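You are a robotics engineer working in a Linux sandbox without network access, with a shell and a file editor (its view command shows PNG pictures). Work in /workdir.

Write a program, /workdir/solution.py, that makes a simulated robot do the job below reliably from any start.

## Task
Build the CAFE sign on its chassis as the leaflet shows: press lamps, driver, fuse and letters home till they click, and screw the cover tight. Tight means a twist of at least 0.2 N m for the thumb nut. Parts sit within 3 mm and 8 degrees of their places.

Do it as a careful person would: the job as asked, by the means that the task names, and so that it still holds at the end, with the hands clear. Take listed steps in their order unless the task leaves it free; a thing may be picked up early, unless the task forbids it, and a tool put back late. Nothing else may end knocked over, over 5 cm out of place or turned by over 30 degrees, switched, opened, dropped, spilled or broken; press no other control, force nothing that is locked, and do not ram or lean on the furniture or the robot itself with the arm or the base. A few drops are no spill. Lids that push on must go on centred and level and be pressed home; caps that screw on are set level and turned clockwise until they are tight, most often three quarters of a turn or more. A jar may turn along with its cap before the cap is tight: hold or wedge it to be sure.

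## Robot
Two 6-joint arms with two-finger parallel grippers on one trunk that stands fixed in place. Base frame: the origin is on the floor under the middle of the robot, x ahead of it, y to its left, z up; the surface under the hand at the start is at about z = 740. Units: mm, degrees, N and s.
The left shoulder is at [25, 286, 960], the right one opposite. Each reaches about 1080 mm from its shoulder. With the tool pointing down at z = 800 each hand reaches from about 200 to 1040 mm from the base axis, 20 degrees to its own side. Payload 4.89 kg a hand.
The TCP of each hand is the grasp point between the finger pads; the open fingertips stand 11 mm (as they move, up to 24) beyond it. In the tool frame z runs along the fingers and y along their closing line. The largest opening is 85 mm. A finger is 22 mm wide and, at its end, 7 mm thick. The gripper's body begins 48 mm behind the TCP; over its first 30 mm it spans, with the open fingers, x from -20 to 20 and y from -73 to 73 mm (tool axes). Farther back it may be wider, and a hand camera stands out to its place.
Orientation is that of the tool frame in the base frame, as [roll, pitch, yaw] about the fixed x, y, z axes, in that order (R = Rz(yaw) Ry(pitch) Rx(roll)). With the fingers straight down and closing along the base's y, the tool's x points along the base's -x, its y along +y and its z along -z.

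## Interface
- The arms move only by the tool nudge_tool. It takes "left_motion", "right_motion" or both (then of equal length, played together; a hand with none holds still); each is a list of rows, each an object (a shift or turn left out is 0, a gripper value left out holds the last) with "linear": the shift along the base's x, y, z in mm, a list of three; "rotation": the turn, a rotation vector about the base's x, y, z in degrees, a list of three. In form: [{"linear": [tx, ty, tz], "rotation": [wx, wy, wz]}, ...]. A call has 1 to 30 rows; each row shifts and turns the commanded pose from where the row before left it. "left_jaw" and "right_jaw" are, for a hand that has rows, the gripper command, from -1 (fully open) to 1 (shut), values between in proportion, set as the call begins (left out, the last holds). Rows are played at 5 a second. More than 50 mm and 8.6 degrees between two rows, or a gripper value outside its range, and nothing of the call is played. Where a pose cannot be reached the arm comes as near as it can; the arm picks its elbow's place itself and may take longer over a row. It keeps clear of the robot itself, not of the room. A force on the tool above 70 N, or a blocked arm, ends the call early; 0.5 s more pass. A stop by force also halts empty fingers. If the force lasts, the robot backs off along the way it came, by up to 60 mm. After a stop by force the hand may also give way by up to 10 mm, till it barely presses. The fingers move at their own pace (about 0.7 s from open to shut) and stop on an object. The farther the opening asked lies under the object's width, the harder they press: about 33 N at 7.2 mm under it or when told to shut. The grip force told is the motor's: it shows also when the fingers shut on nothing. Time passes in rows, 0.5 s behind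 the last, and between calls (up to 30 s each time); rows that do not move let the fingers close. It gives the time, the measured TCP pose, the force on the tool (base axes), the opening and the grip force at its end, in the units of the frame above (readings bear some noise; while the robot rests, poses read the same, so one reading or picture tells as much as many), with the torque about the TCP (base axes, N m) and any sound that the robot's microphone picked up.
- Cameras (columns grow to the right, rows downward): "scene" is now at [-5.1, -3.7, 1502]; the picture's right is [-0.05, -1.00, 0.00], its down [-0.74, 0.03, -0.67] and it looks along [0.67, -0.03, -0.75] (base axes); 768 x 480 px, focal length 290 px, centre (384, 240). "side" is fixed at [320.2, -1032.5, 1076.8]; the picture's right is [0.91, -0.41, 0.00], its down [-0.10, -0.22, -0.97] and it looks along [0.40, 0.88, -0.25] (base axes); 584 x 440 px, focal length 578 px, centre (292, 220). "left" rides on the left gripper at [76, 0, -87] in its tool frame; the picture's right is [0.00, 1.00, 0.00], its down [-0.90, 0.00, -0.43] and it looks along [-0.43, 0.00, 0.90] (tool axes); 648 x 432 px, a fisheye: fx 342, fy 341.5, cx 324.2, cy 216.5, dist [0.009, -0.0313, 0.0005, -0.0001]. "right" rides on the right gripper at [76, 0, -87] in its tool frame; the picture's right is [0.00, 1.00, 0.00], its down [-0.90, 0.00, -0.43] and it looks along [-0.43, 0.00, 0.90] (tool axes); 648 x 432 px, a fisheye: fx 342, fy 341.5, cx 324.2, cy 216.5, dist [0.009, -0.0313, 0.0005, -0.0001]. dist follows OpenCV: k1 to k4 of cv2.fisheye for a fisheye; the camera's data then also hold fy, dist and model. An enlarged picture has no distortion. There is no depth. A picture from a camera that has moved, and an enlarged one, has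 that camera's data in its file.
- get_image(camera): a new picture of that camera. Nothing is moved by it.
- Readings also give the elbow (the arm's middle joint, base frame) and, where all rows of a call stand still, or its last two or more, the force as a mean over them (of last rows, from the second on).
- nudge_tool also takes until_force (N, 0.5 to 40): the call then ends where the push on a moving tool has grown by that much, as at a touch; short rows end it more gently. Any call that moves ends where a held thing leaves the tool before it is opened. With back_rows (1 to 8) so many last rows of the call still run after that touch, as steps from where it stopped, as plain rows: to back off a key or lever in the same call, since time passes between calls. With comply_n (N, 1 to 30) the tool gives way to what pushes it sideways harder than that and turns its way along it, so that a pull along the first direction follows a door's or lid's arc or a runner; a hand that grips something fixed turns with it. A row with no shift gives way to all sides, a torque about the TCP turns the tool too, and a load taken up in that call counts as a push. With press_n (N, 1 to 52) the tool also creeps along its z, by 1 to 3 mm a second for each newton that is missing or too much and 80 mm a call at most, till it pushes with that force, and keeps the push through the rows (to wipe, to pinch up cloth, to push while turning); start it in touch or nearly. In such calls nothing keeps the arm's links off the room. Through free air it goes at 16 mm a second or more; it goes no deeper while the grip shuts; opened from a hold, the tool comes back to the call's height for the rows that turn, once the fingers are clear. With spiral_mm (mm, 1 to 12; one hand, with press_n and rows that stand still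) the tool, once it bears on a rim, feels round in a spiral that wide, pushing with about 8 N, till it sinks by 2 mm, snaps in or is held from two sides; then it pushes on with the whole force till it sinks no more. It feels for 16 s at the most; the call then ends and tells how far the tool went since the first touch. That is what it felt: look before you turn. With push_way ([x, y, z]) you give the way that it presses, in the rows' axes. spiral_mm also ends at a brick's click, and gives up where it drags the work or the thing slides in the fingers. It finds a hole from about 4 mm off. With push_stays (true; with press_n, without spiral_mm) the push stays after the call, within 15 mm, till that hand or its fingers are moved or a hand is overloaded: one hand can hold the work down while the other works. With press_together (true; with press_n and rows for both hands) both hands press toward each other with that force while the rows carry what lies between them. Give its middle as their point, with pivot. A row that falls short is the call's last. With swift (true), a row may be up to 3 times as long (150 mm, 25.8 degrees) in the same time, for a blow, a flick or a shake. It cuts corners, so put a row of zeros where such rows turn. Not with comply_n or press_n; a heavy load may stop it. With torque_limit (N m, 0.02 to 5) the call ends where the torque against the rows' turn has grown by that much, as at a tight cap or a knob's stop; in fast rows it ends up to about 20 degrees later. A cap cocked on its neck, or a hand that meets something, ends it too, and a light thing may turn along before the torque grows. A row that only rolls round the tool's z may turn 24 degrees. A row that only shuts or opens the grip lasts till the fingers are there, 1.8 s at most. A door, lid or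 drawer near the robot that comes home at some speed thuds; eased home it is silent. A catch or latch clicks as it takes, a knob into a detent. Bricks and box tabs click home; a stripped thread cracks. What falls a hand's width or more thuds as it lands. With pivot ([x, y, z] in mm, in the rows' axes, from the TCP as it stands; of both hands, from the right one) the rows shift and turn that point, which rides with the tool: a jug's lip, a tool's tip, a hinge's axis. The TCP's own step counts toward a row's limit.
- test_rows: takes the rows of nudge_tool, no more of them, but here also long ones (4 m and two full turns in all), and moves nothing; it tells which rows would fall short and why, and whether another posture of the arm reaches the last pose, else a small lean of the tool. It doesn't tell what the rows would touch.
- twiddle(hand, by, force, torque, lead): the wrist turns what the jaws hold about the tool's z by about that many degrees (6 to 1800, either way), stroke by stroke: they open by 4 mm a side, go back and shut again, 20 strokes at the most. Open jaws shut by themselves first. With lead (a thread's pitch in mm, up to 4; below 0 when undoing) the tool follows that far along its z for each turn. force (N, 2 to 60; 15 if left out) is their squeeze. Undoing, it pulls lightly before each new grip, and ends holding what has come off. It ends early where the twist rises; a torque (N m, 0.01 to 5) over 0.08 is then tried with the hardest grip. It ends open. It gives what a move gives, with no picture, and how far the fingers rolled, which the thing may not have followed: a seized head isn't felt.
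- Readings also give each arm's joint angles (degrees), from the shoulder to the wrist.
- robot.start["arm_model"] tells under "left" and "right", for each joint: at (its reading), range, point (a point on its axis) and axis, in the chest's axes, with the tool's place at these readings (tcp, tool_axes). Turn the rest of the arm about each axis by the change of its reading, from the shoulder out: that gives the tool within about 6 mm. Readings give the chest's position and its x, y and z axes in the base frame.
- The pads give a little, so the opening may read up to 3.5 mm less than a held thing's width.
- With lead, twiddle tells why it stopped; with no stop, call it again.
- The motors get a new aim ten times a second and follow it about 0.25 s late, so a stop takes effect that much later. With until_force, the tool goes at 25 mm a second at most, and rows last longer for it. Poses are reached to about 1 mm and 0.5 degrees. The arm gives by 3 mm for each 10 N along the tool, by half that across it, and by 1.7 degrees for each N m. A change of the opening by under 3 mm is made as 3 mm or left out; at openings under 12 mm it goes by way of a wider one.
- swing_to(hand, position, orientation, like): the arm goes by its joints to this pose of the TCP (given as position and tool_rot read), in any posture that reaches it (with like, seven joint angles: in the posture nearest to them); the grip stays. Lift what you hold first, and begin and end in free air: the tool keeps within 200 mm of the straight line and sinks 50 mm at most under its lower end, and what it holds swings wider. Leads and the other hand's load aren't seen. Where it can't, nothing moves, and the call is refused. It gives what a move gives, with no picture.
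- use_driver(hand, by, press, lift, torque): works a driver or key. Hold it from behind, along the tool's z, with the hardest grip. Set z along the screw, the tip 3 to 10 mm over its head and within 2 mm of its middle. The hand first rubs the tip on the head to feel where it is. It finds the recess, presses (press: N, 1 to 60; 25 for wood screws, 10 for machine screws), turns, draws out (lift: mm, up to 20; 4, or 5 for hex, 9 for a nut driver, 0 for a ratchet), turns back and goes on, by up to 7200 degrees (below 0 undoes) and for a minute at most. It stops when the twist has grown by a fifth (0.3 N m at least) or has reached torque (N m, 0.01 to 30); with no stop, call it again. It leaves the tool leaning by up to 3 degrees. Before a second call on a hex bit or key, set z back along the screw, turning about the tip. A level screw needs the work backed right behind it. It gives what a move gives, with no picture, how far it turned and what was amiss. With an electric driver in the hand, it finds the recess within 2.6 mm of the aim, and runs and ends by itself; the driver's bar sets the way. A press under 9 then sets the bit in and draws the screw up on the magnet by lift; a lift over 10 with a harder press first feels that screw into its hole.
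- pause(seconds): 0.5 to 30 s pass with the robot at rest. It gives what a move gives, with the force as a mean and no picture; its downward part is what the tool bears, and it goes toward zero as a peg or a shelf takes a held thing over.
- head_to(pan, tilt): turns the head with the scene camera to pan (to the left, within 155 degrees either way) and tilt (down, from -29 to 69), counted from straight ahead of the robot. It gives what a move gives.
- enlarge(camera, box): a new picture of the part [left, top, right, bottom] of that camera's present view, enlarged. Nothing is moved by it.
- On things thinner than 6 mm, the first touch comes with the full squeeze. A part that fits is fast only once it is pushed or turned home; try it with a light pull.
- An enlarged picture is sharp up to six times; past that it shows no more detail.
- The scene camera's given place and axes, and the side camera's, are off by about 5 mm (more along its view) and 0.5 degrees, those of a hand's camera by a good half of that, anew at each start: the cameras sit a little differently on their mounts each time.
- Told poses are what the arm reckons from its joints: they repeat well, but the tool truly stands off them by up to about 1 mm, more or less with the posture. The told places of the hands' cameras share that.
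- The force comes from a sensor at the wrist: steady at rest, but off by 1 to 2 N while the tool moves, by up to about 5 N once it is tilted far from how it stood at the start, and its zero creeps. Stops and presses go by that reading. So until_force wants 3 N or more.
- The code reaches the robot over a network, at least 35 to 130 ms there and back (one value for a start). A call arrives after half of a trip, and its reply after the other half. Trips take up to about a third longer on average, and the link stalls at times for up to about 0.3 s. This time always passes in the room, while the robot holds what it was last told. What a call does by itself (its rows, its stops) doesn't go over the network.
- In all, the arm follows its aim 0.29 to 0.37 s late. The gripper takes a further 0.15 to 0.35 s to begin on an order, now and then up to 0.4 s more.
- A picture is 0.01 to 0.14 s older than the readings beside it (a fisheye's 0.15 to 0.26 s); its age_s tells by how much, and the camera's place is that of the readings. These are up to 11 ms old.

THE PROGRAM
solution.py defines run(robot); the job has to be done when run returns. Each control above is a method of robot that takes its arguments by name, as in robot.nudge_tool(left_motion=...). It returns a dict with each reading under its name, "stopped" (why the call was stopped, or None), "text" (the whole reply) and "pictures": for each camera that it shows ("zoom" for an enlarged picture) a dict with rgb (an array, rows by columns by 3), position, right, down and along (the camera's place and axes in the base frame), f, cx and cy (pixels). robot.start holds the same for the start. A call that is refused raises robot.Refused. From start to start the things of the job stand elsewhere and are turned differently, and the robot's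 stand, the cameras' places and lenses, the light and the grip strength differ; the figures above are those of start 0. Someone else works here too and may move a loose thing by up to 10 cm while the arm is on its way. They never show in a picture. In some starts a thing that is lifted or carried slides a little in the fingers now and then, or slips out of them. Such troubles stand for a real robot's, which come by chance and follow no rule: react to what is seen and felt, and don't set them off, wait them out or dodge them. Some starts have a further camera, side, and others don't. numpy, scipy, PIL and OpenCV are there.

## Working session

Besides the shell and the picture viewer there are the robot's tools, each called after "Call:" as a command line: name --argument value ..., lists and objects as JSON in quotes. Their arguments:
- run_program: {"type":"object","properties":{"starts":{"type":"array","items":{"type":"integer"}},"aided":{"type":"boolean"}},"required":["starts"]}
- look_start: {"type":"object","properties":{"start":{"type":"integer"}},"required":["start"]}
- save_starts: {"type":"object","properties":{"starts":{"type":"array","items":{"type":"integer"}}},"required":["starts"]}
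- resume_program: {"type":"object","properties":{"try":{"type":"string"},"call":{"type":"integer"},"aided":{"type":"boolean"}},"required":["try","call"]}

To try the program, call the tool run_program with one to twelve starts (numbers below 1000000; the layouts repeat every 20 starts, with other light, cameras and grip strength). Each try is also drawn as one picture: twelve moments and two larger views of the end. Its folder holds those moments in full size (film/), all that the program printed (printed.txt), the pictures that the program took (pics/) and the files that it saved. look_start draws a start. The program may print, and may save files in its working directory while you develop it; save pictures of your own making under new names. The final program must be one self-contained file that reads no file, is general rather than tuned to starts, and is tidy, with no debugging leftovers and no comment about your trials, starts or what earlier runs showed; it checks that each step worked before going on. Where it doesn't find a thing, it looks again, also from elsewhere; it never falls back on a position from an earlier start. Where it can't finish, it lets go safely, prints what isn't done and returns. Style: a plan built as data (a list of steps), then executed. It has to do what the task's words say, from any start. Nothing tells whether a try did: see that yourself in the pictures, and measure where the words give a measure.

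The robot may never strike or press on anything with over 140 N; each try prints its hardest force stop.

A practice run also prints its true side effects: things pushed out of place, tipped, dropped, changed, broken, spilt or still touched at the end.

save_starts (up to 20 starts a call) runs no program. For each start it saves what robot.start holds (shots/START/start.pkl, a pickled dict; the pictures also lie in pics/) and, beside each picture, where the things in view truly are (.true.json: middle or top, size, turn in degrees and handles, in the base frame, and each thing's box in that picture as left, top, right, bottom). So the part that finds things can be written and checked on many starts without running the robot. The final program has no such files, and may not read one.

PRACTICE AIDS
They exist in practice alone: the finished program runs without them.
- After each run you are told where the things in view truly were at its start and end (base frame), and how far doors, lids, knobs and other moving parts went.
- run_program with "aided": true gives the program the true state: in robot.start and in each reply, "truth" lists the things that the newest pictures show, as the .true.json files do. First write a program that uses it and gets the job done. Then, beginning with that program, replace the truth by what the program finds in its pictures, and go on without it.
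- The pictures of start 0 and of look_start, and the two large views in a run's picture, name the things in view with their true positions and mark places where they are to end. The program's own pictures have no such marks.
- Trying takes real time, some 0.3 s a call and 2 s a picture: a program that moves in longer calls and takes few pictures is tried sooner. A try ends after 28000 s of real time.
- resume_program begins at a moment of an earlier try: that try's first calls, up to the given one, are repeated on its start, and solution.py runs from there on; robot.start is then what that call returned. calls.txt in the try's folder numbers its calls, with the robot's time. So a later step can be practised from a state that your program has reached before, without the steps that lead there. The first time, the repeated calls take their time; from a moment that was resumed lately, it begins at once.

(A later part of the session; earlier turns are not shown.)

```bash
cd /workdir && cat src/10_geometry.py src/20_models.py
```

```text
"""Builds the CAFE sign: lamps, driver, fuse, collars, letters, cover, thumb nuts.

The head camera surveys the table, the hand cameras measure each part and the
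chassis just before they meet, and touch and sound confirm that a part is home.
Units are mm, degrees, N and s; poses are 4 x 4 matrices in the base frame.
"""
from contextlib import suppress
from dataclasses import dataclass, replace
from functools import cache, cached_property
from itertools import cycle, product

import cv2
import numpy as np
from scipy import fft, ndimage, stats
from scipy.spatial.transform import Rotation

TABLE = 740.0


class Trouble(Exception):
    """A step did not work out; it may be tried again."""


# ---------------------------------------------------------------- geometry

def frame(x=0.0, y=0.0, z=0.0, yaw=0.0, pitch=0.0, roll=0.0):
    pose = np.eye(4)
    pose[:3, :3] = Rotation.from_euler("xyz", [roll, pitch, yaw], degrees=True).as_matrix()
    pose[:3, 3] = x, y, z
    return pose


def shifted(pose, x=0.0, y=0.0, z=0.0):
    """The pose moved along the base's axes."""
    moved = pose.copy()
    moved[:3, 3] += x, y, z
    return moved


def apply(pose, points):
    return np.asarray(points, float) @ pose[:3, :3].T + pose[:3, 3]


def inverse(pose):
    return np.linalg.inv(pose)


def yaw_of(pose):
    """The turn about the vertical, read from the y axis so that pitch does not matter."""
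    return np.degrees(np.arctan2(-pose[0, 1], pose[1, 1]))


def wrap(angle, period=360.0):
    return (angle + period / 2) % period - period / 2


def level(pose):
    """The pose set upright on the table."""
    return frame(pose[0, 3], pose[1, 3], TABLE, yaw_of(pose))


def apart(a, b):
    """The distance of two poses, seen from above."""
    return float(np.hypot(*(a[:2, 3] - b[:2, 3])))


class Solid:
    """An upright convex prism of one colour, with edges rounded by `bevel`."""

    def __init__(self, outline, z0, z1, colour=None, bevel=0.0, traced=True):
        self.outline = np.array(outline, float)
        self.z0, self.z1, self.colour, self.bevel, self.traced = z0, z1, colour, bevel, traced
        sides = np.roll(self.outline, -1, 0) - self.outline
        self.normals = np.c_[sides[:, 1], -sides[:, 0]] / np.hypot(*sides.T)[:, None]
        self.planes = np.vstack([np.c_[self.normals, np.zeros(len(sides))], [[0, 0, 1], [0, 0, -1]]])
        self.limits = np.r_[np.sum(self.normals * self.outline, 1), z1, -z0]
        self.corners = np.vstack([np.c_[self.outline, np.full(len(sides), z)] for z in (z0, z1)])

    def placed(self, pose):
        """A copy that is shifted, and turned about the vertical."""
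        outline = self.outline @ pose[:2, :2].T + pose[:2, 3]
        return Solid(outline, self.z0 + pose[2, 3], self.z1 + pose[2, 3], self.colour, self.bevel, self.traced)

    def distance(self, points):
        """How far the points are outside, at least."""
        return np.max(points @ self.planes.T - self.limits, axis=-1)

    def entry(self, points, rays, grow, start):
        """Where the lines from the points, from `start` on, are first inside; infinite for those that miss."""
        room = self.limits + grow - points @ self.planes.T
        pace = rays @ self.planes.T
        at = room / np.where(np.abs(pace) < 1e-9, 1e-9, pace)
        enter = np.maximum(np.max(np.where(pace < -1e-9, at, -np.inf), axis=1), start)
        leave = np.min(np.where(pace < -1e-9, np.inf, at), axis=1)
        return np.where(enter < leave, enter, np.inf)

    def edges(self):
        """Both ends of each edge that is not just a facet's."""
        caps = self.corners.reshape(2, -1, 3)
        around = np.stack([caps, np.roll(caps, -1, axis=1)], axis=2).reshape(-1, 2, 3)
        return np.vstack([around, caps.swapaxes(0, 1)]) if len(self.outline) == 4 else around

    def silhouette(self, eye, spacing):
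        """Points on the sharp core's outline as seen from `eye`, with their edges' directions."""
        before = np.roll(self.normals, 1, 0)
        mitre = (self.normals + before) / (1 + np.sum(self.normals * before, 1))[:, None]
        core = self.outline - self.bevel * mitre
        low, high = self.z0 + self.bevel, self.z1 - self.bevel
        facing = np.sum((eye[:2] - core) * self.normals, 1) > 0
        edges = []
        for i, (a, b) in enumerate(zip(core, np.roll(core, -1, 0))):
            z = low if facing[i] else high
            edges.append(([*a, z], [*b, z]))
            if facing[i] != facing[i - 1] and high - low > spacing:
                edges.append(([*a, low], [*a, high]) if facing[i - 1] else ([*a, high], [*a, low]))
        points, directions = [], []
        for a, b in np.array(edges):
            length = np.linalg.norm(b - a)
            count = max(1, int(length / spacing))
            points.append(a + (np.arange(count)[:, None] + 0.5) / count * (b - a))
            directions.append(np.tile((b - a) / length, (count, 1)))
        return np.vstack(points), np.vstack(directions)


def box(x, y, length, width, z0, z1, colour=None, **more):
    corners = np.array([[1, 1], [-1, 1], [-1, -1], [1, -1]]) * [length / 2, width / 2]
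    return Solid(corners + [x, y], z0, z1, colour, **more)


def disc(x, y, radius, z0, z1, colour=None, sides=24, **more):
    """A regular prism; `radius` is measured to its flats."""
    angles = (np.arange(sides) + 0.5) * 2 * np.pi / sides
    ring = np.c_[np.cos(angles), np.sin(angles)] * radius / np.cos(np.pi / sides)
    return Solid(ring + [x, y], z0, z1, colour, **more)


def stroke(points, width, z0, z1, colour):
    """A round-ended line through the points, as one solid for each stretch."""
    solids = []
    for a, b in zip(np.array(points[:-1], float), np.array(points[1:], float)):
        angles = np.arctan2(*(b - a)[::-1]) + np.linspace(-np.pi / 2, np.pi / 2, 6)
        cap = np.c_[np.cos(angles), np.sin(angles)] * width / 2
        solids.append(Solid(np.vstack([b + cap, a - cap]), z0, z1, colour, traced=False))
    return solids


# ---------------------------------------------------------------- the kit
# A part's frame lies at the middle of its foot. The chassis's x runs the way
# the sign reads, its y from the cover to the letters, and its z = 0 is the table.

DECK = 22.0
BAYS = (-108.0, -36.0, 36.0, 108.0)
BAY_Y, SERVICE_Y = 31.0, -41.3
STUDS = (-52.0, 52.0)
DRIVER_X, FUSE_X = -16.0, 29.0


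def chassis_solids():
    """Of the body and the pads only the tops are traced: their sides are often too thin to tell top from foot."""
    solids = [box(0, 0, 309.4, 137.4, DECK - 0.3, DECK - 0.3, "white"), box(0, 0, 310, 138, 0, DECK, "grey", traced=False),
              disc(FUSE_X, SERVICE_Y, 10.25, DECK, DECK + 8.5, "black")]
    for side in (-1, 1):
        solids.append(box(DRIVER_X + side * 27.35, SERVICE_Y, 0.7, 28, DECK, DECK, "black"))
        solids.append(box(DRIVER_X, SERVICE_Y + side * 14.4, 54, 0.7, DECK, DECK, "black"))
        solids.append(disc(side * STUDS[1], SERVICE_Y, 2.5, DECK, 64, "grey", sides=8, traced=False))
    for x in BAYS:
        solids.append(box(x, BAY_Y, 47.3, 47.3, DECK, DECK + 4, "white", traced=False))
        solids.append(box(x, BAY_Y, 47.3, 47.3, DECK + 4, DECK + 4, "white"))
        for side in (-1, 1):
            solids.append(box(x + side * 20.3, BAY_Y, 3, 8, DECK, 44, "white", traced=False))
    return solids


def letter_solids(colour, strokes):
    solids = [box(0, 0, 47.4, 47.4, 0, 6, colour, traced=False), box(0, 0, 54, 54, 6, 18, colour, bevel=0.8)]
    return solids + [piece for line in strokes for piece in stroke(line, 10.3, 18, 20, "white")]


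def collar_solids():
    return [wall for side in (-25.5, 25.5) for wall in (box(side, 0, 3, 54, 0, 28, "black", bevel=0.3),
                                                        box(0, side, 54, 3, 0, 28, "black", bevel=0.3))]


def cover_solids():
    vents = [box(x, 0, 3, 26, 28, 28, "black") for x in range(-24, 25, 8)]
    holes = [disc(x, 0, 2.7, 28, 28, "black", sides=12) for x in STUDS]
    return [box(0, 0, 134, 44, 0, 28, "slate")] + vents + holes


@dataclass(eq=False)
class Kind:
    """A sort of part: its looks, how it is gripped and how it goes in."""
    name: str
    count: int
    solids: list
    period: int          # it fits the same after this turn; 0 if it is round
    grips: dict          # turn of the tool against the part -> width between the fingers
    grip_height: float   # of the fingertips over the part's foot
    lead: float          # height over its seat down to which it touches nothing
    rim: float           # height over its seat at which a badly aimed part comes to rest
    push: float          # the force that brings it in
    clicks: bool = False
    two_sided: bool = False    # it is the same upside down
    underside: tuple = ()      # what shows only when it has fallen over

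    @cached_property
    def height(self):
        return max(solid.z1 for solid in self.solids)

    @cached_property
    def paints(self):
        return {solid.colour for solid in self.solids} - {None}

    @cached_property
    def radius(self):
        return max(np.hypot(*solid.outline.T).max() for solid in self.solids)

    @cached_property
    def corners(self):
        return np.vstack([solid.corners for solid in self.solids])

    @cached_property
    def size(self):
        return np.ptp(self.corners, axis=0)

    @cached_property
    def middle(self):
        return np.array([0, 0, self.height / 2])

    @cached_property
    def bulk(self):
        """One solid that takes in the whole part."""
        points = np.vstack([solid.outline for solid in self.solids]).astype(np.float32)
        return Solid(cv2.convexHull(points)[:, 0], 0, self.height)


def square_grips(width, length=None):
    return {0: width, 180: width} | ({90: length, 270: length} if length else {})


def round_grips(width, step):
    return {turn: width for turn in range(0, 360, step)}


def letter(name, colour, strokes):
    return Kind(name, 1, letter_solids(colour, strokes), 360, square_grips(54, 54), 8.5, 11, 6, 25, clicks=True)


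C_ARC = [(3.5 + 15 * np.cos(a), 15 * np.sin(a)) for a in np.radians(np.linspace(52, 308, 9))]
LETTERS = (
    letter("letter C", "red", [C_ARC]),
    letter("letter A", "yellow", [[(-15, -15), (0, 15), (15, -15)], [(-9, -6), (9, -6)]]),
    letter("letter F", "green", [[(-10.5, -15), (-10.5, 15), (10.5, 15)], [(-10.5, 0), (5, 0)]]),
    letter("letter E", "blue", [[(11, -15), (-11, -15), (-11, 15), (11, 15)], [(-11, 0), (5, 0)]]),
)
CHASSIS = Kind("chassis", 1, chassis_solids(), 360, {}, 0, 0, 0, 0)
COVER = Kind("cover", 1, cover_solids(), 180, square_grips(44), 14, 47, 14, 10,
             underside=(box(0, 0, 129, 39, -0.1, -0.1, "hollow"),))
COLLAR = Kind("collar", 4, collar_solids(), 90, square_grips(54, 54), 13, 27, 4, 9, two_sided=True)
DRIVER = Kind("driver", 1, [box(0, 0, 52, 25.9, 0, 18.4, "black", bevel=0.8),
                            box(5.4, 0, 34.2, 20.1, 18.8, 18.8, "white"),
                            box(-20.8, 0, 10.6, 26, 9, 18.9, "orange", bevel=0.8)],
              360, square_grips(26, 52), 4, 13, 7, 22, clicks=True)
LAMP = Kind("lamp", 4, [box(0, 0, 27.4, 23.4, 0, 9.3, "green", bevel=0.8),
                        box(0, 0, 28, 24, 9.3, 13.3, "white", bevel=0.8),
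                        disc(0, 0, 6.9, 13.3, 14.2, "lemon"), disc(0, 0, 2, 14.2, 16, "lemon", sides=4, traced=False)],
            180, square_grips(24, 28), 3.5, 13, 7.5, 20, clicks=True)
NUT = Kind("nut", 2, [disc(0, 0, 7, 0, 4, "brass", traced=False),
                      disc(0, 0, 12.55, 4, 14, "brass", sides=12),
                      disc(0, 0, 2.7, 14, 14, "black", sides=12)],
           30, round_grips(25, 30), 4, 19, 14, 8, underside=(disc(0, 0, 2.7, -0.1, -0.1, "black", sides=12),))
FUSE = Kind("fuse", 1, [disc(0, 0, 7, 0, 6, traced=False), disc(0, 0, 7, 6, 23, "red", bevel=0.8)],
            0, round_grips(14, 30), 11, 14, 8, 18, clicks=True)
HOLDER = Kind("fuse holder", 1, [disc(0, 0, 10.5, 0, 8, "black")], 0,
              {turn: 21 for turn in (0, 30, 150, 180, 210, 330)}, 2.5, 0, 0, 0)
PARTS = (COVER, *LETTERS, COLLAR, DRIVER, LAMP, NUT, FUSE)


@dataclass(eq=False)
class Thing:
    kind: Kind
    pose: np.ndarray
    score: float = 1.0

    @property
    def body(self):
        return [(solid, self.pose) for solid in self.kind.solids]

    @property
    def middle(self):
        return apply(self.pose, self.kind.middle)

    @property
    def stands(self):
        """Whether it stands upright on the table."""
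        up = abs(self.pose[2, 2]) if self.kind.two_sided else self.pose[2, 2]
        return up > 0.98 and self.middle[2] < TABLE + self.kind.height / 2 + 4


def fingertip(opening):
    """How far the fingertips stand beyond the TCP; the fingers swing on links as they shut."""
    return np.sqrt(57.5 ** 2 - (opening / 2 - 5.7) ** 2) - 33.5


@cache
def hand_solids(opening):
    """The hand in the tool's frame: wrist, camera and its counterweight, then body, fingers and knuckles."""
    tip, half = fingertip(opening), opening / 2
    solids = [box(0, 0, 78, 78, -300, -78), box(76, 0, 64, 34, -130, -76), box(-45, 0, 24, 40, -128, -82),
              box(0, 0, 40, 146, -95, -48)]
    for side in (-1, 1):
        solids += [box(0, side * (half + 3.75), 22, 7.5, tip - 38, tip),
                   box(0, side * (half + 7), 22, 14, tip - 38, tip - 7),
                   box(0, side * (half + 16), 30, 32, -50, tip - 35)]
    return solids


@cache
def hand_points(opening):
    """Points all over the hand's surface."""
    clouds = []
    for solid in hand_solids(opening):
        low, high = solid.corners.min(axis=0), solid.corners.max(axis=0)
        spacing = 6 if high[2] - low[2] < 100 else 20
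        axes = [np.linspace(a, b, int((b - a) / spacing) + 2) for a, b in zip(low, high)]
        points = np.stack(np.meshgrid(*axes), axis=-1).reshape(-1, 3)
        clouds.append(points[solid.distance(points) > -0.01])
    return np.vstack(clouds)
```

```bash
cd /workdir && cat src/30_vision.py src/35_search.py
```

```text
# ---------------------------------------------------------------- vision

# Blends of red, green and blue in which a paint stands out from what lies around it.
KEYS = {
    "white": (0.2, 0.3, 0.5), "grey": (-0.7, 0, 1), "black": (-0.33, -0.33, -0.33), "slate": (-1, 0, 0.3),
    "red": (1, -1, 0), "yellow": (0.5, 0.5, -1), "green": (-1, 0.7, 0), "blue": (-1, 0, 1),
    "orange": (1, 0, -1), "lemon": (0.5, 0.5, -1), "brass": (0.3, 0.7, -1),
}


class Camera:
    """What has been learnt about a camera: the correction of its told pose, and the gains that balance its colours."""

    def __init__(self):
        self.mount, self.gain = np.eye(4), np.ones(3)


class View:
    """An enlarged picture with its pinhole model."""

    def __init__(self, picture, camera):
        self.rgb, self.camera = np.asarray(picture["rgb"], np.float32), camera
        self.focal, self.centre = picture["f"], np.array([picture["cx"], picture["cy"]]) - 0.5
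        self.told = np.eye(4)
        axes = np.array([picture["right"], picture["down"], picture["along"]]).T
        self.told[:3, :3] = Rotation.from_matrix(axes).as_matrix()
        self.told[:3, 3] = picture["position"]

    @property
    def pose(self):
        return self.told @ self.camera.mount

    @property
    def eye(self):
        return self.pose[:3, 3]

    def project(self, points, pose=None):
        local = apply(inverse(self.pose if pose is None else pose), points)
        return self.centre + self.focal * local[..., :2] / np.maximum(local[..., 2:], 1.0)

    def inside(self, pixels, margin=1.0):
        return np.all((pixels > margin) & (pixels < np.array(self.rgb.shape[1::-1]) - 1 - margin), axis=-1)

    def sample(self, pixels):
        pixels = np.asarray(pixels, np.float32)
        return cv2.remap(self.rgb, pixels, None, cv2.INTER_LINEAR, borderMode=cv2.BORDER_REPLICATE)

    def covered(self, body):
        """The pixels behind the body's (solid, pose) pairs."""
        mask = np.zeros(self.rgb.shape[:2], np.uint8)
        for solid, pose in body:
            fill(mask, self.project(apply(pose, solid.corners)))
        return cv2.dilate(mask, np.ones((7, 7), np.uint8))


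def fill(image, points, value=1):
    """Paints the convex hull of the points."""
    hull = cv2.convexHull(np.round(np.clip(points, -5000, 5000) * 16).astype(np.int32))
    cv2.fillConvexPoly(image, hull, value, shift=4)


def hidden(points, eye, body, grow, start):
    """Which points have one of the body's (solid, pose) pairs between them and the eye."""
    rays = (eye - points) / np.linalg.norm(eye - points, axis=1)[:, None]
    blocked = np.zeros(len(points), bool)
    for solid, pose in body:
        back = inverse(pose)
        blocked |= solid.entry(apply(back, points), rays @ back[:3, :3].T, grow, start) < np.inf
    return blocked


@dataclass
class Edges:
    """Points of a model's outline, and the lines of a picture on which they were found."""
    view: View
    points: np.ndarray
    normals: np.ndarray
    offsets: np.ndarray
    scale: np.ndarray    # mm for each pixel
    sought: int

    def errors(self, pose, camera=None):
        pixels = self.view.project(apply(pose, self.points), camera)
        return (np.sum(pixels * self.normals, 1) - self.offsets) * self.scale

    def agreement(self, pose):
        """The share of the outline that lies on an edge."""
        return np.sum(np.abs(self.errors(pose)) < np.maximum(0.4, self.scale)) / self.sought


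class Outline:
    """The part of a model's outline that a picture shows, in the model's frame."""

    def __init__(self, view, solids, pose, screens, spacing):
        self.view = view
        eye = apply(inverse(pose), view.eye)
        traced = [solid for solid in solids if solid.traced]
        pieces = [solid.silhouette(eye, spacing) for solid in traced]
        owners = np.repeat(np.array(traced), [len(points) for points, _ in pieces])
        points, directions = (np.vstack(column) for column in zip(*pieces))
        outward = np.cross(directions, eye - points)
        outward /= np.linalg.norm(outward, axis=1)[:, None]
        points += outward * np.array([[solid.bevel] for solid in owners])
        placed = apply(pose, points)
        clear = view.inside(view.project(placed), 6) & ~hidden(placed, view.eye, screens, 1.5, 3.0)
        beyond, colours = points + 0.8 * outward + [0, 0, 0.05], np.array([solid.colour for solid in owners])
        tall = np.array([solid.z1 > solid.z0 for solid in owners])
        rays = (eye - beyond) / np.linalg.norm(eye - beyond, axis=1)[:, None]
        for solid in solids:
            if solid.z1 > solid.z0:
                rows = np.nonzero(clear & (owners != solid))[0]
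                start = np.where(tall[rows] & (colours[rows] == solid.colour), -40.0, 2.0)
                clear[rows] = solid.entry(beyond[rows], rays[rows], 0.0, start) == np.inf
        if clear.sum() < 12:
            raise Trouble("too little of the thing is in view")
        self.points, self.directions = points[clear], directions[clear]
        self.keys = np.array([KEYS[colour] for colour in colours[clear]])

    def trace(self, pose, reach):
        """Finds the picture's edge within `reach` mm of each point."""
        view, points = self.view, apply(pose, self.points)
        pixels = view.project(points)
        along = view.project(apply(pose, self.points + 0.1 * self.directions)) - pixels
        along /= np.linalg.norm(along, axis=1)[:, None] + 1e-9
        normals = np.c_[-along[:, 1], along[:, 0]]
        scale = apply(inverse(view.pose), points)[:, 2] / view.focal
        span = np.clip(reach / scale, 2.5, 60)
        steps = np.arange(-np.ceil(span.max()) - 3, np.ceil(span.max()) + 3.1, 0.5)
        lines = pixels[:, None] + steps[None, :, None] * normals[:, None]
        colours = sum(view.sample(lines + aside * along[:, None]) for aside in (-2, -1, 0, 1, 2)) / 5
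        drop = -2 * ndimage.gaussian_filter1d(np.einsum("nsc,nc->ns", colours, self.keys), 1.6, axis=1, order=1)
        peaks = (drop > np.roll(drop, 1, 1)) & (drop >= np.roll(drop, -1, 1)) & (np.abs(steps) <= span[:, None])
        best = np.argmax(np.where(peaks, drop * np.exp(-(steps / span[:, None]) ** 2), 0), axis=1)
        rows, best = np.arange(len(points)), best.clip(1, len(steps) - 2)
        left, top, right = (drop[rows, best + i] for i in (-1, 0, 1))
        found = peaks[rows, best] & (top > 2.5)
        place = steps[best] + 0.25 * (right - left) / np.maximum(2 * top - left - right, 1e-6)
        offsets = np.sum(pixels * normals, 1) + place
        return Edges(view, self.points[found], normals[found], offsets[found], scale[found], len(points))


def solve(errors, doubts, tolerance):
    """The changes, of about the given sizes, that best explain edges good to `tolerance` mm."""
    doubts = np.array(doubts, float)
    change = np.zeros(len(doubts))
    for _ in range(4):
        now = errors(change * doubts)
        slopes = np.array([errors((change + 0.01 * unit) * doubts) - now for unit in np.eye(len(doubts))]).T / 0.01
        weights = 1 / (1 + (now / tolerance) ** 2) / (4 * tolerance) ** 2
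        change -= np.linalg.solve(slopes.T * weights @ slopes + np.eye(len(doubts)), slopes.T @ (weights * now) + change)
    return change * doubts


def refine(view, solids, guess, doubts, reaches, screens=(), spacing=1.5):
    """Fits a pose to the picture's edges. Gives it with the share of the outline that agrees."""
    pose = guess
    for index, reach in enumerate(reaches):
        if index % 2 == 0:
            outline = Outline(view, solids, pose, screens, spacing)
        edges = outline.trace(pose, reach)
        pose = guess @ frame(*solve(lambda c: edges.errors(guess @ frame(*c)), doubts, reach / 5))
    return pose, edges.agreement(pose)


def calibrate(views, screens, solids, guess, doubts):
    """Fits a thing's place and turn on the table together with the mount of the camera that took the views.

    `doubts` has three entries for the thing and six for the mount."""
    pose, camera = guess, views[0].camera
    for reach in (12, 6, 3, 1.5, 0.8, 0.8):
        found = [Outline(view, solids, pose, screen, 2.5).trace(pose, reach) for view, screen in zip(views, screens)]

        def errors(change):
            moved, mount = guess @ frame(change[0], change[1], 0, change[2]), frame(*change[3:])
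            return np.concatenate([edges.errors(moved, edges.view.told @ mount) for edges in found])

        best = solve(errors, doubts, max(reach / 5, 0.3))
        pose, camera.mount = guess @ frame(best[0], best[1], 0, best[2]), frame(*best[3:])
    return pose, np.mean([edges.agreement(pose) for edges in found])


# ---------------------------------------------------------------- finding things

LEAFLET_LEAN = 22.0
LIKELY = 0.52    # the score from which a match is believed
AGREE = []  #dbg
TABLE_COLOUR = np.array([160, 110, 78])
# Each paint from glare to shade, in a picture that is balanced to TABLE_COLOUR.
PAINTS = {
    "table": [(217, 153, 110), (91, 59, 39)],
    "white": [(320, 302, 293), (201, 188, 182), (160, 145, 135)],
    "grey": [(208, 197, 197), (132, 121, 121), (90, 77, 73)],
    "black": [(94, 88, 88), (55, 49, 48), (35, 25, 20), (14, 8, 4)],
    "slate": [(151, 151, 160), (85, 87, 97), (56, 49, 50)],
    "hollow": [(85, 87, 97), (56, 49, 50), (35, 25, 20), (14, 8, 4)],
    "red": [(237, 126, 122), (217, 55, 48), (139, 33, 24), (89, 37, 25)],
    "yellow": [(279, 227, 108), (256, 187, 36), (168, 113, 15), (131, 87, 22)],
    "green": [(118, 171, 131), (53, 138, 80), (38, 70, 47), (40, 42, 25)],
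    "blue": [(118, 146, 211), (54, 95, 177), (44, 59, 114), (53, 50, 67)],
    "orange": [(275, 168, 107), (243, 129, 59), (184, 86, 35)],
    "lemon": [(273, 254, 176), (245, 207, 83)],
    "brass": [(290, 245, 120), (175, 132, 52), (122, 68, 17)],
}
CODES = {paint: code for code, paint in enumerate([None, *PAINTS], 1)}


def tone(colours):
    """Brightness and two hues, in steps of about one noticeable difference."""
    red, green, blue = np.moveaxis(np.log(np.asarray(colours, np.float32) + 10), -1, 0)
    return np.stack([(red + green + blue) / 0.6, (red - green) / 0.09, (blue - green) / 0.09], axis=-1)


def resemblance(tones, paint):
    stops = tone(PAINTS[paint])
    nearest = np.inf
    for a, b in zip(stops, stops[1:]):
        share = np.clip((tones - a) @ (b - a) / np.sum((b - a) ** 2), 0, 1)
        nearest = np.minimum(nearest, np.sum((tones - a - share[..., None] * (b - a)) ** 2, axis=-1))
    return 1 / (1 + (nearest / 2.5) ** 2)


def balanced(view, ground, covered):
    """The picture in the colours of PAINTS, going by the `ground` points, most of which are bare table."""
    pixels = view.project(ground)
    columns, rows = pixels[view.inside(pixels)].astype(int).T
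    colours = view.rgb[rows, columns][covered[rows, columns] == 0]
    if len(colours) > 40:
        colours = colours[::1 + len(colours) // 400]
        alike = np.linalg.norm(tone(colours)[:, None] - tone(colours), axis=-1) < 1.2
        view.camera.gain = TABLE_COLOUR / np.maximum(np.median(colours[alike[np.argmax(alike.sum(1))]], axis=0), 1)
    gain = view.camera.gain
    return np.minimum(cv2.GaussianBlur(view.rgb, (0, 0), 0.7) * gain, 255 * gain.min()).astype(np.float32)


class Map:
    """Pictures from one place, laid flat on the table, with each cell's likeness to each paint."""

    def __init__(self, views, low, high, step, ground, screens=()):
        self.views, self.low, self.step, self.screens = views, np.array(low, float), step, screens
        xs, ys = np.meshgrid(np.arange(low[0], high[0], step), np.arange(low[1], high[1], step))
        self.grid = np.dstack([xs, ys, np.full(xs.shape, TABLE)])
        colours = np.zeros(self.grid.shape, np.float32)
        self.open = np.zeros(xs.shape, bool)
        for view in views:
            pixels, covered = view.project(self.grid).astype(np.float32), view.covered(screens)
            seen = view.inside(pixels) & (cv2.remap(covered, pixels, None, cv2.INTER_NEAREST) == 0)
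            colours[seen] = cv2.remap(balanced(view, ground, covered), pixels, None, cv2.INTER_LINEAR)[seen]
            self.open |= seen
        self.tones = tone(colours)
        self.known = {}

    def like(self, paint):
        """Each cell's likeness to the paint; cells that are hidden or explained tell nothing."""
        if paint not in self.known:
            self.known[paint] = resemblance(self.tones, paint)
        return np.where(self.open, self.known[paint], 0.3 if paint == "table" else 0.1).astype(np.float32)

    def cells(self, points):
        """Where the points appear on the map."""
        eye = self.views[0].eye
        flat = eye[:2] + (points[..., :2] - eye[:2]) * (eye[2] - TABLE) / (eye[2] - points[..., 2:])
        return (flat - self.low) / self.step

    def widened(self, mask, margin):
        size = 2 * round(margin / self.step) + 1
        return cv2.dilate(mask.astype(np.uint8), np.ones((size, size), np.uint8)) > 0

    def painted(self, body):
        """The code of the paint that the body shows in each cell; 0 where it is not."""
        labels = np.zeros(self.open.shape, np.uint8)
        for solid, pose in sorted(body, key=lambda pair: pair[1][2, 3] + pair[0].z1):
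            fill(labels, self.cells(apply(pose, solid.corners)), CODES[solid.colour])
        return labels

    def explain(self, body):
        """Takes the body out of the search."""
        self.open &= ~self.widened(self.painted(body), 3.0)

    def surprise(self, paints, body):
        """For each paint, how much better it suits each cell than the table or the body does."""
        labels = self.painted(body)
        known = np.max([self.like("table")] + [self.like(paint) * self.widened(labels == CODES[paint], 2.0)
                                               for paint in PAINTS if CODES[paint] in labels], axis=0)
        known = np.maximum(known, self.like("grey") * (labels == CODES["white"]))
        return np.dstack([((self.like(paint) if paint else 0.5) - known) * self.open for paint in paints])

    def contrast(self):
        """How clear an edge is in each cell, for each of eight directions in which it may run."""
        down, right = np.gradient(self.tones, self.step, axis=(0, 1))
        slopes = np.dstack([np.abs(down * np.cos(a) - right * np.sin(a)).max(axis=2) for a in np.arange(8) * np.pi / 8])
        across = np.maximum(slopes - np.roll(slopes, 4, axis=2), 0)
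        return across / (across + 0.6) * ~self.widened(~self.open, 2.0)[..., None]

    def hunches(self, kind, count):
        """The places where the kind's larger patches of paint come together best."""
        paints = {solid.colour for solid in kind.solids if np.ptp(solid.outline, axis=0).max() > 8}
        blur = 0.45 * kind.radius / self.step / 2
        blend = np.prod([cv2.GaussianBlur(self.like(p)[::2, ::2], (0, 0), blur) + 0.03 for p in paints - {None}], axis=0)
        rows, columns = np.nonzero(blend == ndimage.maximum_filter(blend, int(2 * blur) + 3))
        best = np.argsort(-blend[rows, columns])[:count]
        eye, seen = self.views[0].eye, self.grid[2 * rows[best], 2 * columns[best], :2]
        return seen + (eye[:2] - seen) * 0.6 * min(kind.height, 28) / (eye[2] - TABLE)

    def template(self, kind, pose, corner, size):
        """How much each paint counts in each cell of a square, if the kind stands at the pose."""
        labels = np.zeros((size, size), np.uint8)
        for solid in kind.solids:
            fill(labels, self.cells(apply(pose, solid.corners)) - corner, CODES[solid.colour])
        labels[(labels == 0) & self.widened(labels, 4.0)] = CODES["table"]
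        areas = {paint: labels == CODES[paint] for paint in kind.paints | {"table"}}
        roots = {paint: np.sqrt(area.sum() + 1) for paint, area in areas.items()}
        return {paint: area * np.float32(1 / roots[paint] / sum(roots.values())) for paint, area in areas.items()}

    def match(self, kind, place, reach):
        """The likeliest pose of the kind within `reach` of the place."""
        lean = np.hypot(*(place - self.views[0].eye[:2])) / (self.views[0].eye[2] - TABLE - kind.height)
        half = int((1.15 * kind.radius + lean * kind.height / 2 + 8) / self.step)
        slack = int(reach / self.step)
        corner = np.round(self.cells(np.r_[place, TABLE + kind.height / 2])) - half
        shape = (fft.next_fast_len(2 * (half + slack) + 1, real=True),) * 2
        move = np.array([[1, 0, slack - corner[0]], [0, 1, slack - corner[1]]], np.float32)
        spectra = {paint: fft.rfft2(cv2.warpAffine(self.like(paint), move, shape, borderValue=0.1))
                   for paint in kind.paints | {"table"}}
        best = Thing(kind, frame(*place, TABLE), 0.0)
        for yaw in np.arange(0, max(kind.period, 1), np.clip(400 / kind.radius, 4, 10)):
            template = self.template(kind, frame(*place, TABLE, yaw), corner, 2 * half + 1)
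            overlap = sum(spectra[paint] * fft.rfft2(weights, shape).conj() for paint, weights in template.items())
            _, score, _, cell = cv2.minMaxLoc(fft.irfft2(overlap, shape)[:2 * slack + 1, :2 * slack + 1])
            if score > best.score:
                best = Thing(kind, frame(*(place + (np.array(cell) - slack) * self.step), TABLE, yaw), score)
        return best

    def sharpen(self, thing):
        """The matched thing, fitted to the edges in the picture that shows it best; it scores less if few agree."""
        view = max(self.views, key=lambda v: -np.abs(v.project(thing.pose[:3, 3]) / v.rgb.shape[1::-1] - 0.5).max())
        doubts = [4, 4, 1e-3, 6 if thing.kind.period else 1e-3]
        try:
            pose, agreement = refine(view, thing.kind.solids, thing.pose, doubts, (4, 2.5, 1.5), self.screens)
        except Trouble:
            return thing
        AGREE.append((thing.kind.name, thing.score, agreement, pose))  #dbg
        return Thing(thing.kind, pose, thing.score * min(1.0, 0.5 + agreement))

    def find(self, kind, count, expected=()):
        """Up to `count` things of the kind, the likeliest first."""
        matches = [self.match(kind, place, 8 + 0.5 * kind.radius) for place in (*self.hunches(kind, count + 5), *expected)]
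        found = []
        for thing in sorted((self.sharpen(match) for match in matches if match.score > LIKELY), key=lambda t: -t.score):
            if len(found) < count and thing.score > LIKELY and all(apart(thing.pose, t.pose) > kind.radius for t in found):
                found.append(thing)
                self.explain(thing.body)
        return found

    def patch(self, cells, width, share):
        """The hull of the patches that have this share of the largest one's area, without what is narrower than `width`."""
        size = int(width / self.step) | 1
        cells = cv2.morphologyEx(cells.astype(np.uint8), cv2.MORPH_OPEN, np.ones((size, size), np.uint8))
        outlines, _ = cv2.findContours(cells, cv2.RETR_EXTERNAL, cv2.CHAIN_APPROX_SIMPLE)
        hull = np.zeros(self.open.shape, np.uint8)
        if outlines:
            least = share * max(map(cv2.contourArea, outlines))
            fill(hull, np.vstack([outline[:, 0] for outline in outlines if cv2.contourArea(outline) >= least]))
        return hull > 0

    def depth(self, cells):
        """How far each cell lies inside the patch; below 0 if it is outside."""
        return (ndimage.distance_transform_edt(cells) - ndimage.distance_transform_edt(~cells)) * self.step


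class Room:
    """The table as the head sees it: its bare surface, the wall at its left end and the leaflet on it."""

    def __init__(self, survey):
        self.survey = survey
        lit = survey.tones[..., 0] > tone(0.6 * TABLE_COLOUR)[0]
        table = survey.patch((survey.like("table") > 0.6) & lit, 40, 0.2)
        if not table.any():
            raise Trouble("the table is not in view")
        self.inland = survey.depth(table)
        self.wall = np.percentile(np.max(np.where(table, survey.grid[..., 1], -np.inf), axis=0), 60)
        self.ground = survey.grid[(self.inland > 30) & (survey.like("table") > 0.6)][::37]
        self.leaflet = []
        survey.open &= self.inland > -30

    def inland_at(self, points):
        """How far the points are from the table's edges and the leaflet."""
        columns, rows = np.moveaxis((points[..., :2] - self.survey.low) / self.survey.step, -1, 0)
        return ndimage.map_coordinates(self.inland, [rows, columns], order=0, cval=-99)

    def find_leaflet(self):
        """Takes the largest white patch for the leaflet, which leans back from its lower edge."""
        survey = self.survey
        sheet = survey.patch(ndimage.binary_closing(survey.like("white") > 0.5, iterations=2), 6, 1.0)
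        if sheet.sum() * survey.step ** 2 < 100 ** 2:
            return
        rows = np.nonzero(sheet.any(axis=1))[0]
        edge = survey.grid[rows, sheet[rows].argmax(axis=1), :2]
        slope, x, *_ = stats.siegelslopes(edge[::3, 0], edge[::3, 1])
        foot = edge[np.abs(edge[:, 0] - x - slope * edge[:, 1]) < 6, 1]
        y = (foot.min() + foot.max()) / 2
        pose = frame(x + slope * y, y, TABLE, -np.degrees(np.arctan(slope)), LEAFLET_LEAN)
        self.leaflet = [(box(40, 0, 80, np.ptp(foot) + 10, -30, 330), pose)]
        behind = survey.grid[..., 0] - x - slope * survey.grid[..., 1]
        self.inland = np.minimum(self.inland, -survey.depth(sheet & (behind > 0)))
        survey.open &= ~(survey.widened(sheet, 6) & (behind > 30))
```

```bash
cd /workdir && cat src/37_fallen.py src/40_arms.py
```

```text
# ---------------------------------------------------------------- parts that have fallen

QUARTER_TURNS = Rotation.create_group("O").as_matrix().round()


def spread(count):
    """Directions spread evenly over a sphere."""
    z, angle = np.linspace(-1, 1, count), np.arange(count) * np.pi * (3 - np.sqrt(5))
    return np.c_[np.sqrt(1 - z ** 2) * np.cos(angle), np.sqrt(1 - z ** 2) * np.sin(angle), z]


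class Aspects:
    """What shows of a kind from each side: points on its faces and on its edges, counted from its middle."""
    SIDES = spread(500)

    def __init__(self, kind):
        self.kind, self.solids = kind, [*kind.solids, *kind.underside]
        self.paints = sorted({solid.colour for solid in self.solids}, key=str)
        self.scatter = stats.qmc.Halton(2, seed=0).random(700)
        self.points, self.codes, self.areas = (np.array(column) for column in zip(*map(self.faces, self.SIDES)))
        self.surface = self.points[::5].reshape(-1, 3)[::7]
        ends = np.vstack([solid.edges() for solid in self.solids])
        runs = ends[:, 1] - ends[:, 0]
        lengths = np.cumsum(np.linalg.norm(runs, axis=1))
        owners = np.searchsorted(lengths, self.scatter[:, 0] * lengths[-1])
        points = ends[owners, 0] + self.scatter[:, 1:] * runs[owners]
        body = [(solid, np.eye(4)) for solid in kind.solids]
        shown = [np.resize(np.nonzero(~hidden(points, 1e4 * side, body, -0.1, 0.0))[0], 100) for side in self.SIDES]
        self.rims, self.runs = points[shown] - kind.middle, runs[owners][shown]

    def faces(self, side):
        """Points that show from that side, with their paints' numbers, and the area of the whole."""
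        kind, across = self.kind, np.linalg.svd([side])[2][1:]
        extent = np.ptp(kind.bulk.corners @ across.T, axis=0)
        starts = (self.scatter - 0.5) * extent @ across
        depths = np.array([solid.entry(starts + kind.middle, -side[None], 0.01 * (1 + index), -np.inf)
                           for index, solid in enumerate(self.solids)])
        hits = np.nonzero(depths.min(axis=0) < np.inf)[0]
        some = np.resize(hits, 140)
        codes = [self.paints.index(self.solids[index].colour) for index in depths[:, some].argmin(axis=0)]
        return starts[some] - depths[:, some].min(axis=0)[:, None] * side, codes, np.prod(extent) * len(hits) / len(starts)


aspects_of = cache(Aspects)


class Hunt:
    """Looks for a part in any pose, in maps from several places, beside the body that is known to be there."""

    def __init__(self, kind, maps, sign, things):
        self.kind, self.maps, self.sign, self.aspects = kind, maps, sign, aspects_of(kind)
        body = [pair for thing in (sign, *things) for pair in thing.body]
        self.clues = [np.dstack([seen.contrast(), seen.surprise(self.aspects.paints, body)]).astype(np.float32) for seen in maps]

    @staticmethod
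    def read(image, cells, layers):
        columns, rows = np.moveaxis(np.rint(cells).astype(int), -1, 0)
        inside = (rows >= 0) & (rows < image.shape[0]) & (columns >= 0) & (columns < image.shape[1])
        return image[rows * inside, columns * inside, layers] * inside

    def hunches(self, count):
        """The places in the air where all maps show some unexplained paint of the part."""
        step = self.kind.radius / 4
        first = self.maps[0]
        axes = [np.arange(low, high, step) for low, high in zip(first.low, first.grid[-1, -1])]
        places = np.stack(np.meshgrid(*axes, np.arange(TABLE + 7, TABLE + 75, 6)), axis=-1)
        votes = 0
        for seen, clues in zip(self.maps, self.clues):
            stain = cv2.GaussianBlur(clues[..., 8:].max(axis=2).clip(0, 1), (0, 0), 2 * step / seen.step)
            votes += np.sqrt(self.read(stain[..., None], seen.cells(places), 0))
        peaks = votes == ndimage.maximum_filter(votes, (7, 7, 23))
        return places[peaks][np.argsort(-votes[peaks])[:count]]

    def drop(self, turns, middles):
        """How far each pose has to sink to rest on the table or the deck; 0 if it may lie on something higher."""
        corners = (self.kind.corners - self.kind.middle) @ turns.swapaxes(1, 2) + middles[:, None]
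        on_deck = np.all(np.abs(apply(inverse(self.sign.pose), corners)[..., :2]) < CHASSIS.size[:2] / 2 - 3, axis=-1)
        gaps = np.min(corners[..., 2] - TABLE - DECK * on_deck, axis=1)
        return np.where(gaps < np.where(on_deck.any(axis=1), 2, 8), gaps, 0)

    def rate(self, turns, middles, blur):
        """For each pose, the share of the part's size that it explains, and how well its edges show."""
        aspects, paint, edge = self.aspects, 0, 0
        for seen, clues in zip(self.maps, self.clues):
            image = cv2.GaussianBlur(clues, (0, 0), blur / seen.step)
            sides = np.argmax(np.einsum("ni,nij->nj", seen.views[0].eye - middles, turns) @ aspects.SIDES.T, axis=1)
            points, rims, runs = (array[sides] @ turns.swapaxes(1, 2) for array in (aspects.points, aspects.rims, aspects.runs))
            paint += aspects.areas[sides] * self.read(image, seen.cells(points + middles[:, None]), 8 + aspects.codes[sides]).mean(axis=1)
            cells = seen.cells(rims + middles[:, None])
            along = seen.cells(rims + middles[:, None] + 0.01 * runs) - cells
            edge += self.read(image, cells, np.rint(np.arctan2(along[..., 1], along[..., 0]) * 8 / np.pi).astype(int) % 8).mean(axis=1)
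        return paint / aspects.areas.mean() / len(self.maps), edge / len(self.maps)

    def best(self):
        """The likeliest pose, found by trying many and varying the better ones."""
        radius, random = self.kind.radius, np.random.default_rng(0)
        middles = np.repeat(self.hunches(4), 1500, axis=0)
        turns = Rotation.random(len(middles), random).as_matrix()
        spins = Rotation.from_rotvec(np.outer(random.uniform(0, 2 * np.pi, len(turns) // 2), [0, 0, 1]))
        turns[::2] = spins.as_matrix() @ random.choice(QUARTER_TURNS, len(spins))
        for share, keep, tries in zip(np.geomspace(0.3, 0.03, 14), np.geomspace(200, 8, 14).astype(int), [1] + [30] * 13):
            turns, middles = np.repeat(turns, tries, axis=0), np.repeat(middles, tries, axis=0)
            doubt = share * random.random((len(turns), 1))
            turns = Rotation.from_rotvec(1.5 * doubt * random.normal(size=middles.shape)).as_matrix() @ turns
            middles = middles + radius * doubt * random.normal(size=middles.shape)
            middles[:, 2] -= self.drop(turns, middles)
            paint, edge = self.rate(turns, middles, 0.5 + share * radius / 4)
            lean = np.degrees(np.arccos(np.abs(turns[:, 2]).max(axis=1).clip(0, 1)))
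            scores = paint + 1.5 * edge + 0.1 * np.exp(-lean / 8)
            winners = np.arange(0, len(scores), tries) + scores.reshape(-1, tries).argmax(axis=1)
            winners = winners[np.argsort(-scores[winners])[:keep]]
            turns, middles = turns[winners], middles[winners]
        pose = frame(*middles[0] - turns[0] @ self.kind.middle)
        pose[:3, :3] = turns[0]
        self.parts = paint[winners[0]], edge[winners[0]]  #dbg
        return Thing(self.kind, pose, scores[winners[0]])


# ---------------------------------------------------------------- arms

DOWN = frame(yaw=180, roll=180)    # fingers down, camera toward the robot
UPPER_ARM, FOREARM, WRIST_AHEAD, WRIST_ASIDE, HAND_LENGTH = 425.0, 392.0, 100.0, 134.0, 242.0
LEAST_GIVE, MOST_GIVE = 0.45, 0.75    # mm that the arm yields to each newton along the tool
WIDE_BOX = [74, 0, 574, 432]
STILL = {"linear": [0.0, 0.0, 0.0]}


class Slipped(Trouble):
    """The part has left the fingers; `pose` is where the tool then stood."""

    def __init__(self, pose):
        super().__init__("the part slipped out of the fingers")
        self.pose = pose


@dataclass
class Posture:
    spare: float         # reach left over
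    heading: float
    roll: float          # of the last joint; 0 has the camera toward the robot
    joints: np.ndarray   # places of the wrist's joints


@dataclass
class Load:
    """What a hand holds."""
    grip: "Grip"
    pose: np.ndarray      # in the tool's frame
    origin: np.ndarray    # the pose from which it was taken

    @property
    def kind(self):
        return self.grip.kind


class Arm:
    """One arm with its gripper and camera."""

    def __init__(self, robot, side, readings):
        self.robot, self.side, self.readings = robot, side, readings
        self.sign = 1 if side == "left" else -1
        self.base = np.add(readings["chest position"], readings["arm_model"][side]["point"][0])
        self.rest = frame(380, self.sign * 380, 1150) @ DOWN
        self.camera, self.lens = Camera(), readings["pictures"][side]
        self.camera_seat = inverse(self.pose) @ View(self.lens, self.camera).told
        self.load = None
        self.clicked = False

    @property
    def pose(self):
        return frame(*self.readings[self.side + "_position"], *self.readings[self.side + "_tool_rot"][::-1])

    @property
    def opening(self):
        return self.readings[self.side + "_gripper_width"]

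    @property
    def push(self):
        """The upward force on the tool."""
        return self.readings[self.side + "_ft_force"][2]

    @property
    def twist(self):
        """The torque on the tool about the vertical."""
        return self.readings[self.side + "_ft_torque"][2]

    @property
    def fingers(self):
        """What of the hand its own camera can see."""
        return [(solid, self.pose) for solid in hand_solids(round(self.opening))[3:]]

    @property
    def cargo(self):
        return Thing(self.load.kind, self.pose @ self.load.pose).body if self.load else []

    def over(self, goal):
        """How far the tool is above the goal."""
        return self.pose[2, 3] - goal[2, 3]

    def posture(self, pose):
        wrist = pose[:3, 3] - HAND_LENGTH * pose[:3, 2]
        x, y, _ = wrist - self.base
        heading = np.arctan2(y, x) + self.sign * np.arcsin(min(1.0, WRIST_ASIDE / np.hypot(x, y)))
        across = np.array([-np.sin(heading), np.cos(heading), 0])
        ahead = np.cross(pose[:3, 2], across)
        ahead /= np.linalg.norm(ahead)
        bend = wrist - WRIST_AHEAD * ahead + self.sign * WRIST_ASIDE * across
        roll = np.degrees(np.arctan2(-ahead @ pose[:3, 1], -ahead @ pose[:3, 0]))
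        spare = UPPER_ARM + FOREARM - np.linalg.norm(bend - self.base)
        return Posture(spare, np.degrees(heading), roll, np.array([wrist, bend]))

    def unfold(self, pose):
        """The pose as place, lean and spin, with the spin counted as the wrist has to turn."""
        lean = Rotation.align_vectors([-pose[:3, 2]], [[0, 0, 1]])[0]
        posture = self.posture(pose)
        near = posture.heading + posture.roll
        spin = near + wrap(yaw_of(lean.inv().as_matrix() @ pose[:3, :3]) - near)
        return np.r_[pose[:3, 3], lean.as_rotvec(degrees=True), spin]

    def path(self, start, goal, pace):
        """Poses on the straight way, at most `pace` mm and 8 degrees apart."""
        a, b = self.unfold(start), self.unfold(goal)
        turn = np.linalg.norm((b - a)[3:6]) + abs((b - a)[6])
        count = int(max(np.linalg.norm((b - a)[:3]) / pace, turn / 8)) + 1
        poses = []
        for state in np.linspace(a, b, count + 1):
            pose = frame(*state[:3], state[6]) @ DOWN
            pose[:3, :3] = Rotation.from_rotvec(state[3:6], degrees=True).as_matrix() @ pose[:3, :3]
            poses.append(pose)
        return poses

    def read(self, reply):
        self.readings.update(reply)
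        self.clicked |= any(sound in str(reply.get("heard")) for sound in ("snap", "click"))

    def play(self, rows, opening=None, **options):
        """Plays the rows; tells whether they were stopped."""
        if opening is not None:
            options[self.side + "_jaw"] = float(np.clip(1 - 2 * opening / 85, -1, 1))
        for first in range(0, len(rows), 30):
            reply = self.robot.nudge_tool(**{self.side + "_motion": rows[first:first + 30]}, **options)
            log_call(self, rows, options, reply)  #dbg
            self.read(reply)
            if self.load and (self.opening < min(self.load.kind.size) - 5 or "left the tool" in str(reply["stopped"])):
                self.load = None
                raise Slipped(self.pose)
            if reply["stopped"]:
                return True
        return False

    def follow(self, poses, **options):
        rows = [{"linear": (b - a)[:3, 3].tolist(),
                 "rotation": Rotation.from_matrix(b[:3, :3] @ a[:3, :3].T).as_rotvec(degrees=True).tolist()}
                for a, b in zip(poses, poses[1:])]
        return self.play(rows, **options)

    def step(self, goal, pace=45.0, **options):
        """One straight move from where the tool stands; tells whether it was stopped."""
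        return self.follow(self.path(self.pose, goal, pace), **options)

    def move(self, goal, within=2.5, **options):
        """Goes to the goal through free air."""
        for _ in range(4):
            if self.step(goal, **options):
                raise Trouble(f"the {self.side} arm was stopped: {self.readings['stopped']}")
            miss = inverse(goal) @ self.pose
            off, askew = np.linalg.norm(miss[:3, 3]), np.degrees(Rotation.from_matrix(miss[:3, :3]).magnitude())
            if off < within and askew < max(within, 0.6):
                return
        if off > 3:
            raise Trouble(f"the {self.side} arm does not reach its goal")

    def lower(self, goal, pace=5.0, force=5.0):
        """Goes down to the goal unless it touches something first; tells whether it did."""
        return self.step(goal, pace, until_force=force)

    def rise(self, height):
        """Goes straight up till the TCP is at that height, as far as the arm reaches."""
        goal = shifted(self.pose, z=height - self.pose[2, 3])
        while goal[2, 3] > self.pose[2, 3] + 1 and self.posture(goal).spare < 3:
            goal = shifted(goal, z=-5)
        if goal[2, 3] > self.pose[2, 3] + 1:
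            self.move(goal, within=4.0, pace=30.0)

    def press(self, force, depth):
        """Pushes down with that force, following what gives way by up to `depth`."""
        way = depth + MOST_GIVE * force
        self.lower(shifted(self.pose, z=-way), pace=max(1.0, way / 29), force=force)

    def relax(self, zero):
        """Takes the push off the tool without leaving what it presses on."""
        for _ in range(3):
            if self.push - zero > 2.5:
                self.play([{"linear": [0, 0, LEAST_GIVE * (self.push - zero - 1)]}])

    def twiddle(self, turns, lead, **limit):
        """Turns a nut by up to that many turns; tells how many it made, and whether the twist rose to the limit."""
        done, stopped = 0.0, None
        while not stopped and abs(turns) - done > 0.1:
            by = float(np.sign(turns) * min(1800, 360 * (abs(turns) - done)))
            reply = self.robot.twiddle(hand=self.side, by=by, lead=lead, **limit)
            log_call(self, [STILL], {}, reply)  #dbg
            self.read(reply)
            done, stopped = done + max(abs(reply.get("fingers rolled", 0)) / 360, 0.1), reply["stopped"]
        return done, "twist" in str(stopped)

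    def shut(self):
        self.play([STILL], opening=0)

    def let_go(self):
        self.load = None
        self.play([STILL], opening=self.opening + 8)

    def look(self, point=None, radius=None):
        """A picture of all that the hand's camera sees, or of a point's surroundings."""
        area = WIDE_BOX
        if radius:
            x, y, z = apply(inverse(self.pose @ self.camera_seat), point)
            angle = np.arctan2(np.hypot(x, y), z) * np.array([x, y]) / (np.hypot(x, y) + 1e-9)
            half = np.clip(self.lens["f"] * radius / np.linalg.norm([x, y, z]), 54, 216)
            middle = np.clip([self.lens["cx"], self.lens["cy"]] + self.lens["f"] * angle, half, np.array([648, 432]) - half)
            area = [int(edge) for edge in (*(middle - half), *(middle + half))]
        view = View(self.robot.enlarge(camera=self.side, box=area)["pictures"]["zoom"], self.camera)
        view.told = self.pose @ self.camera_seat    # the camera is rigid on the tool; its own told place is not quite
        return view
```

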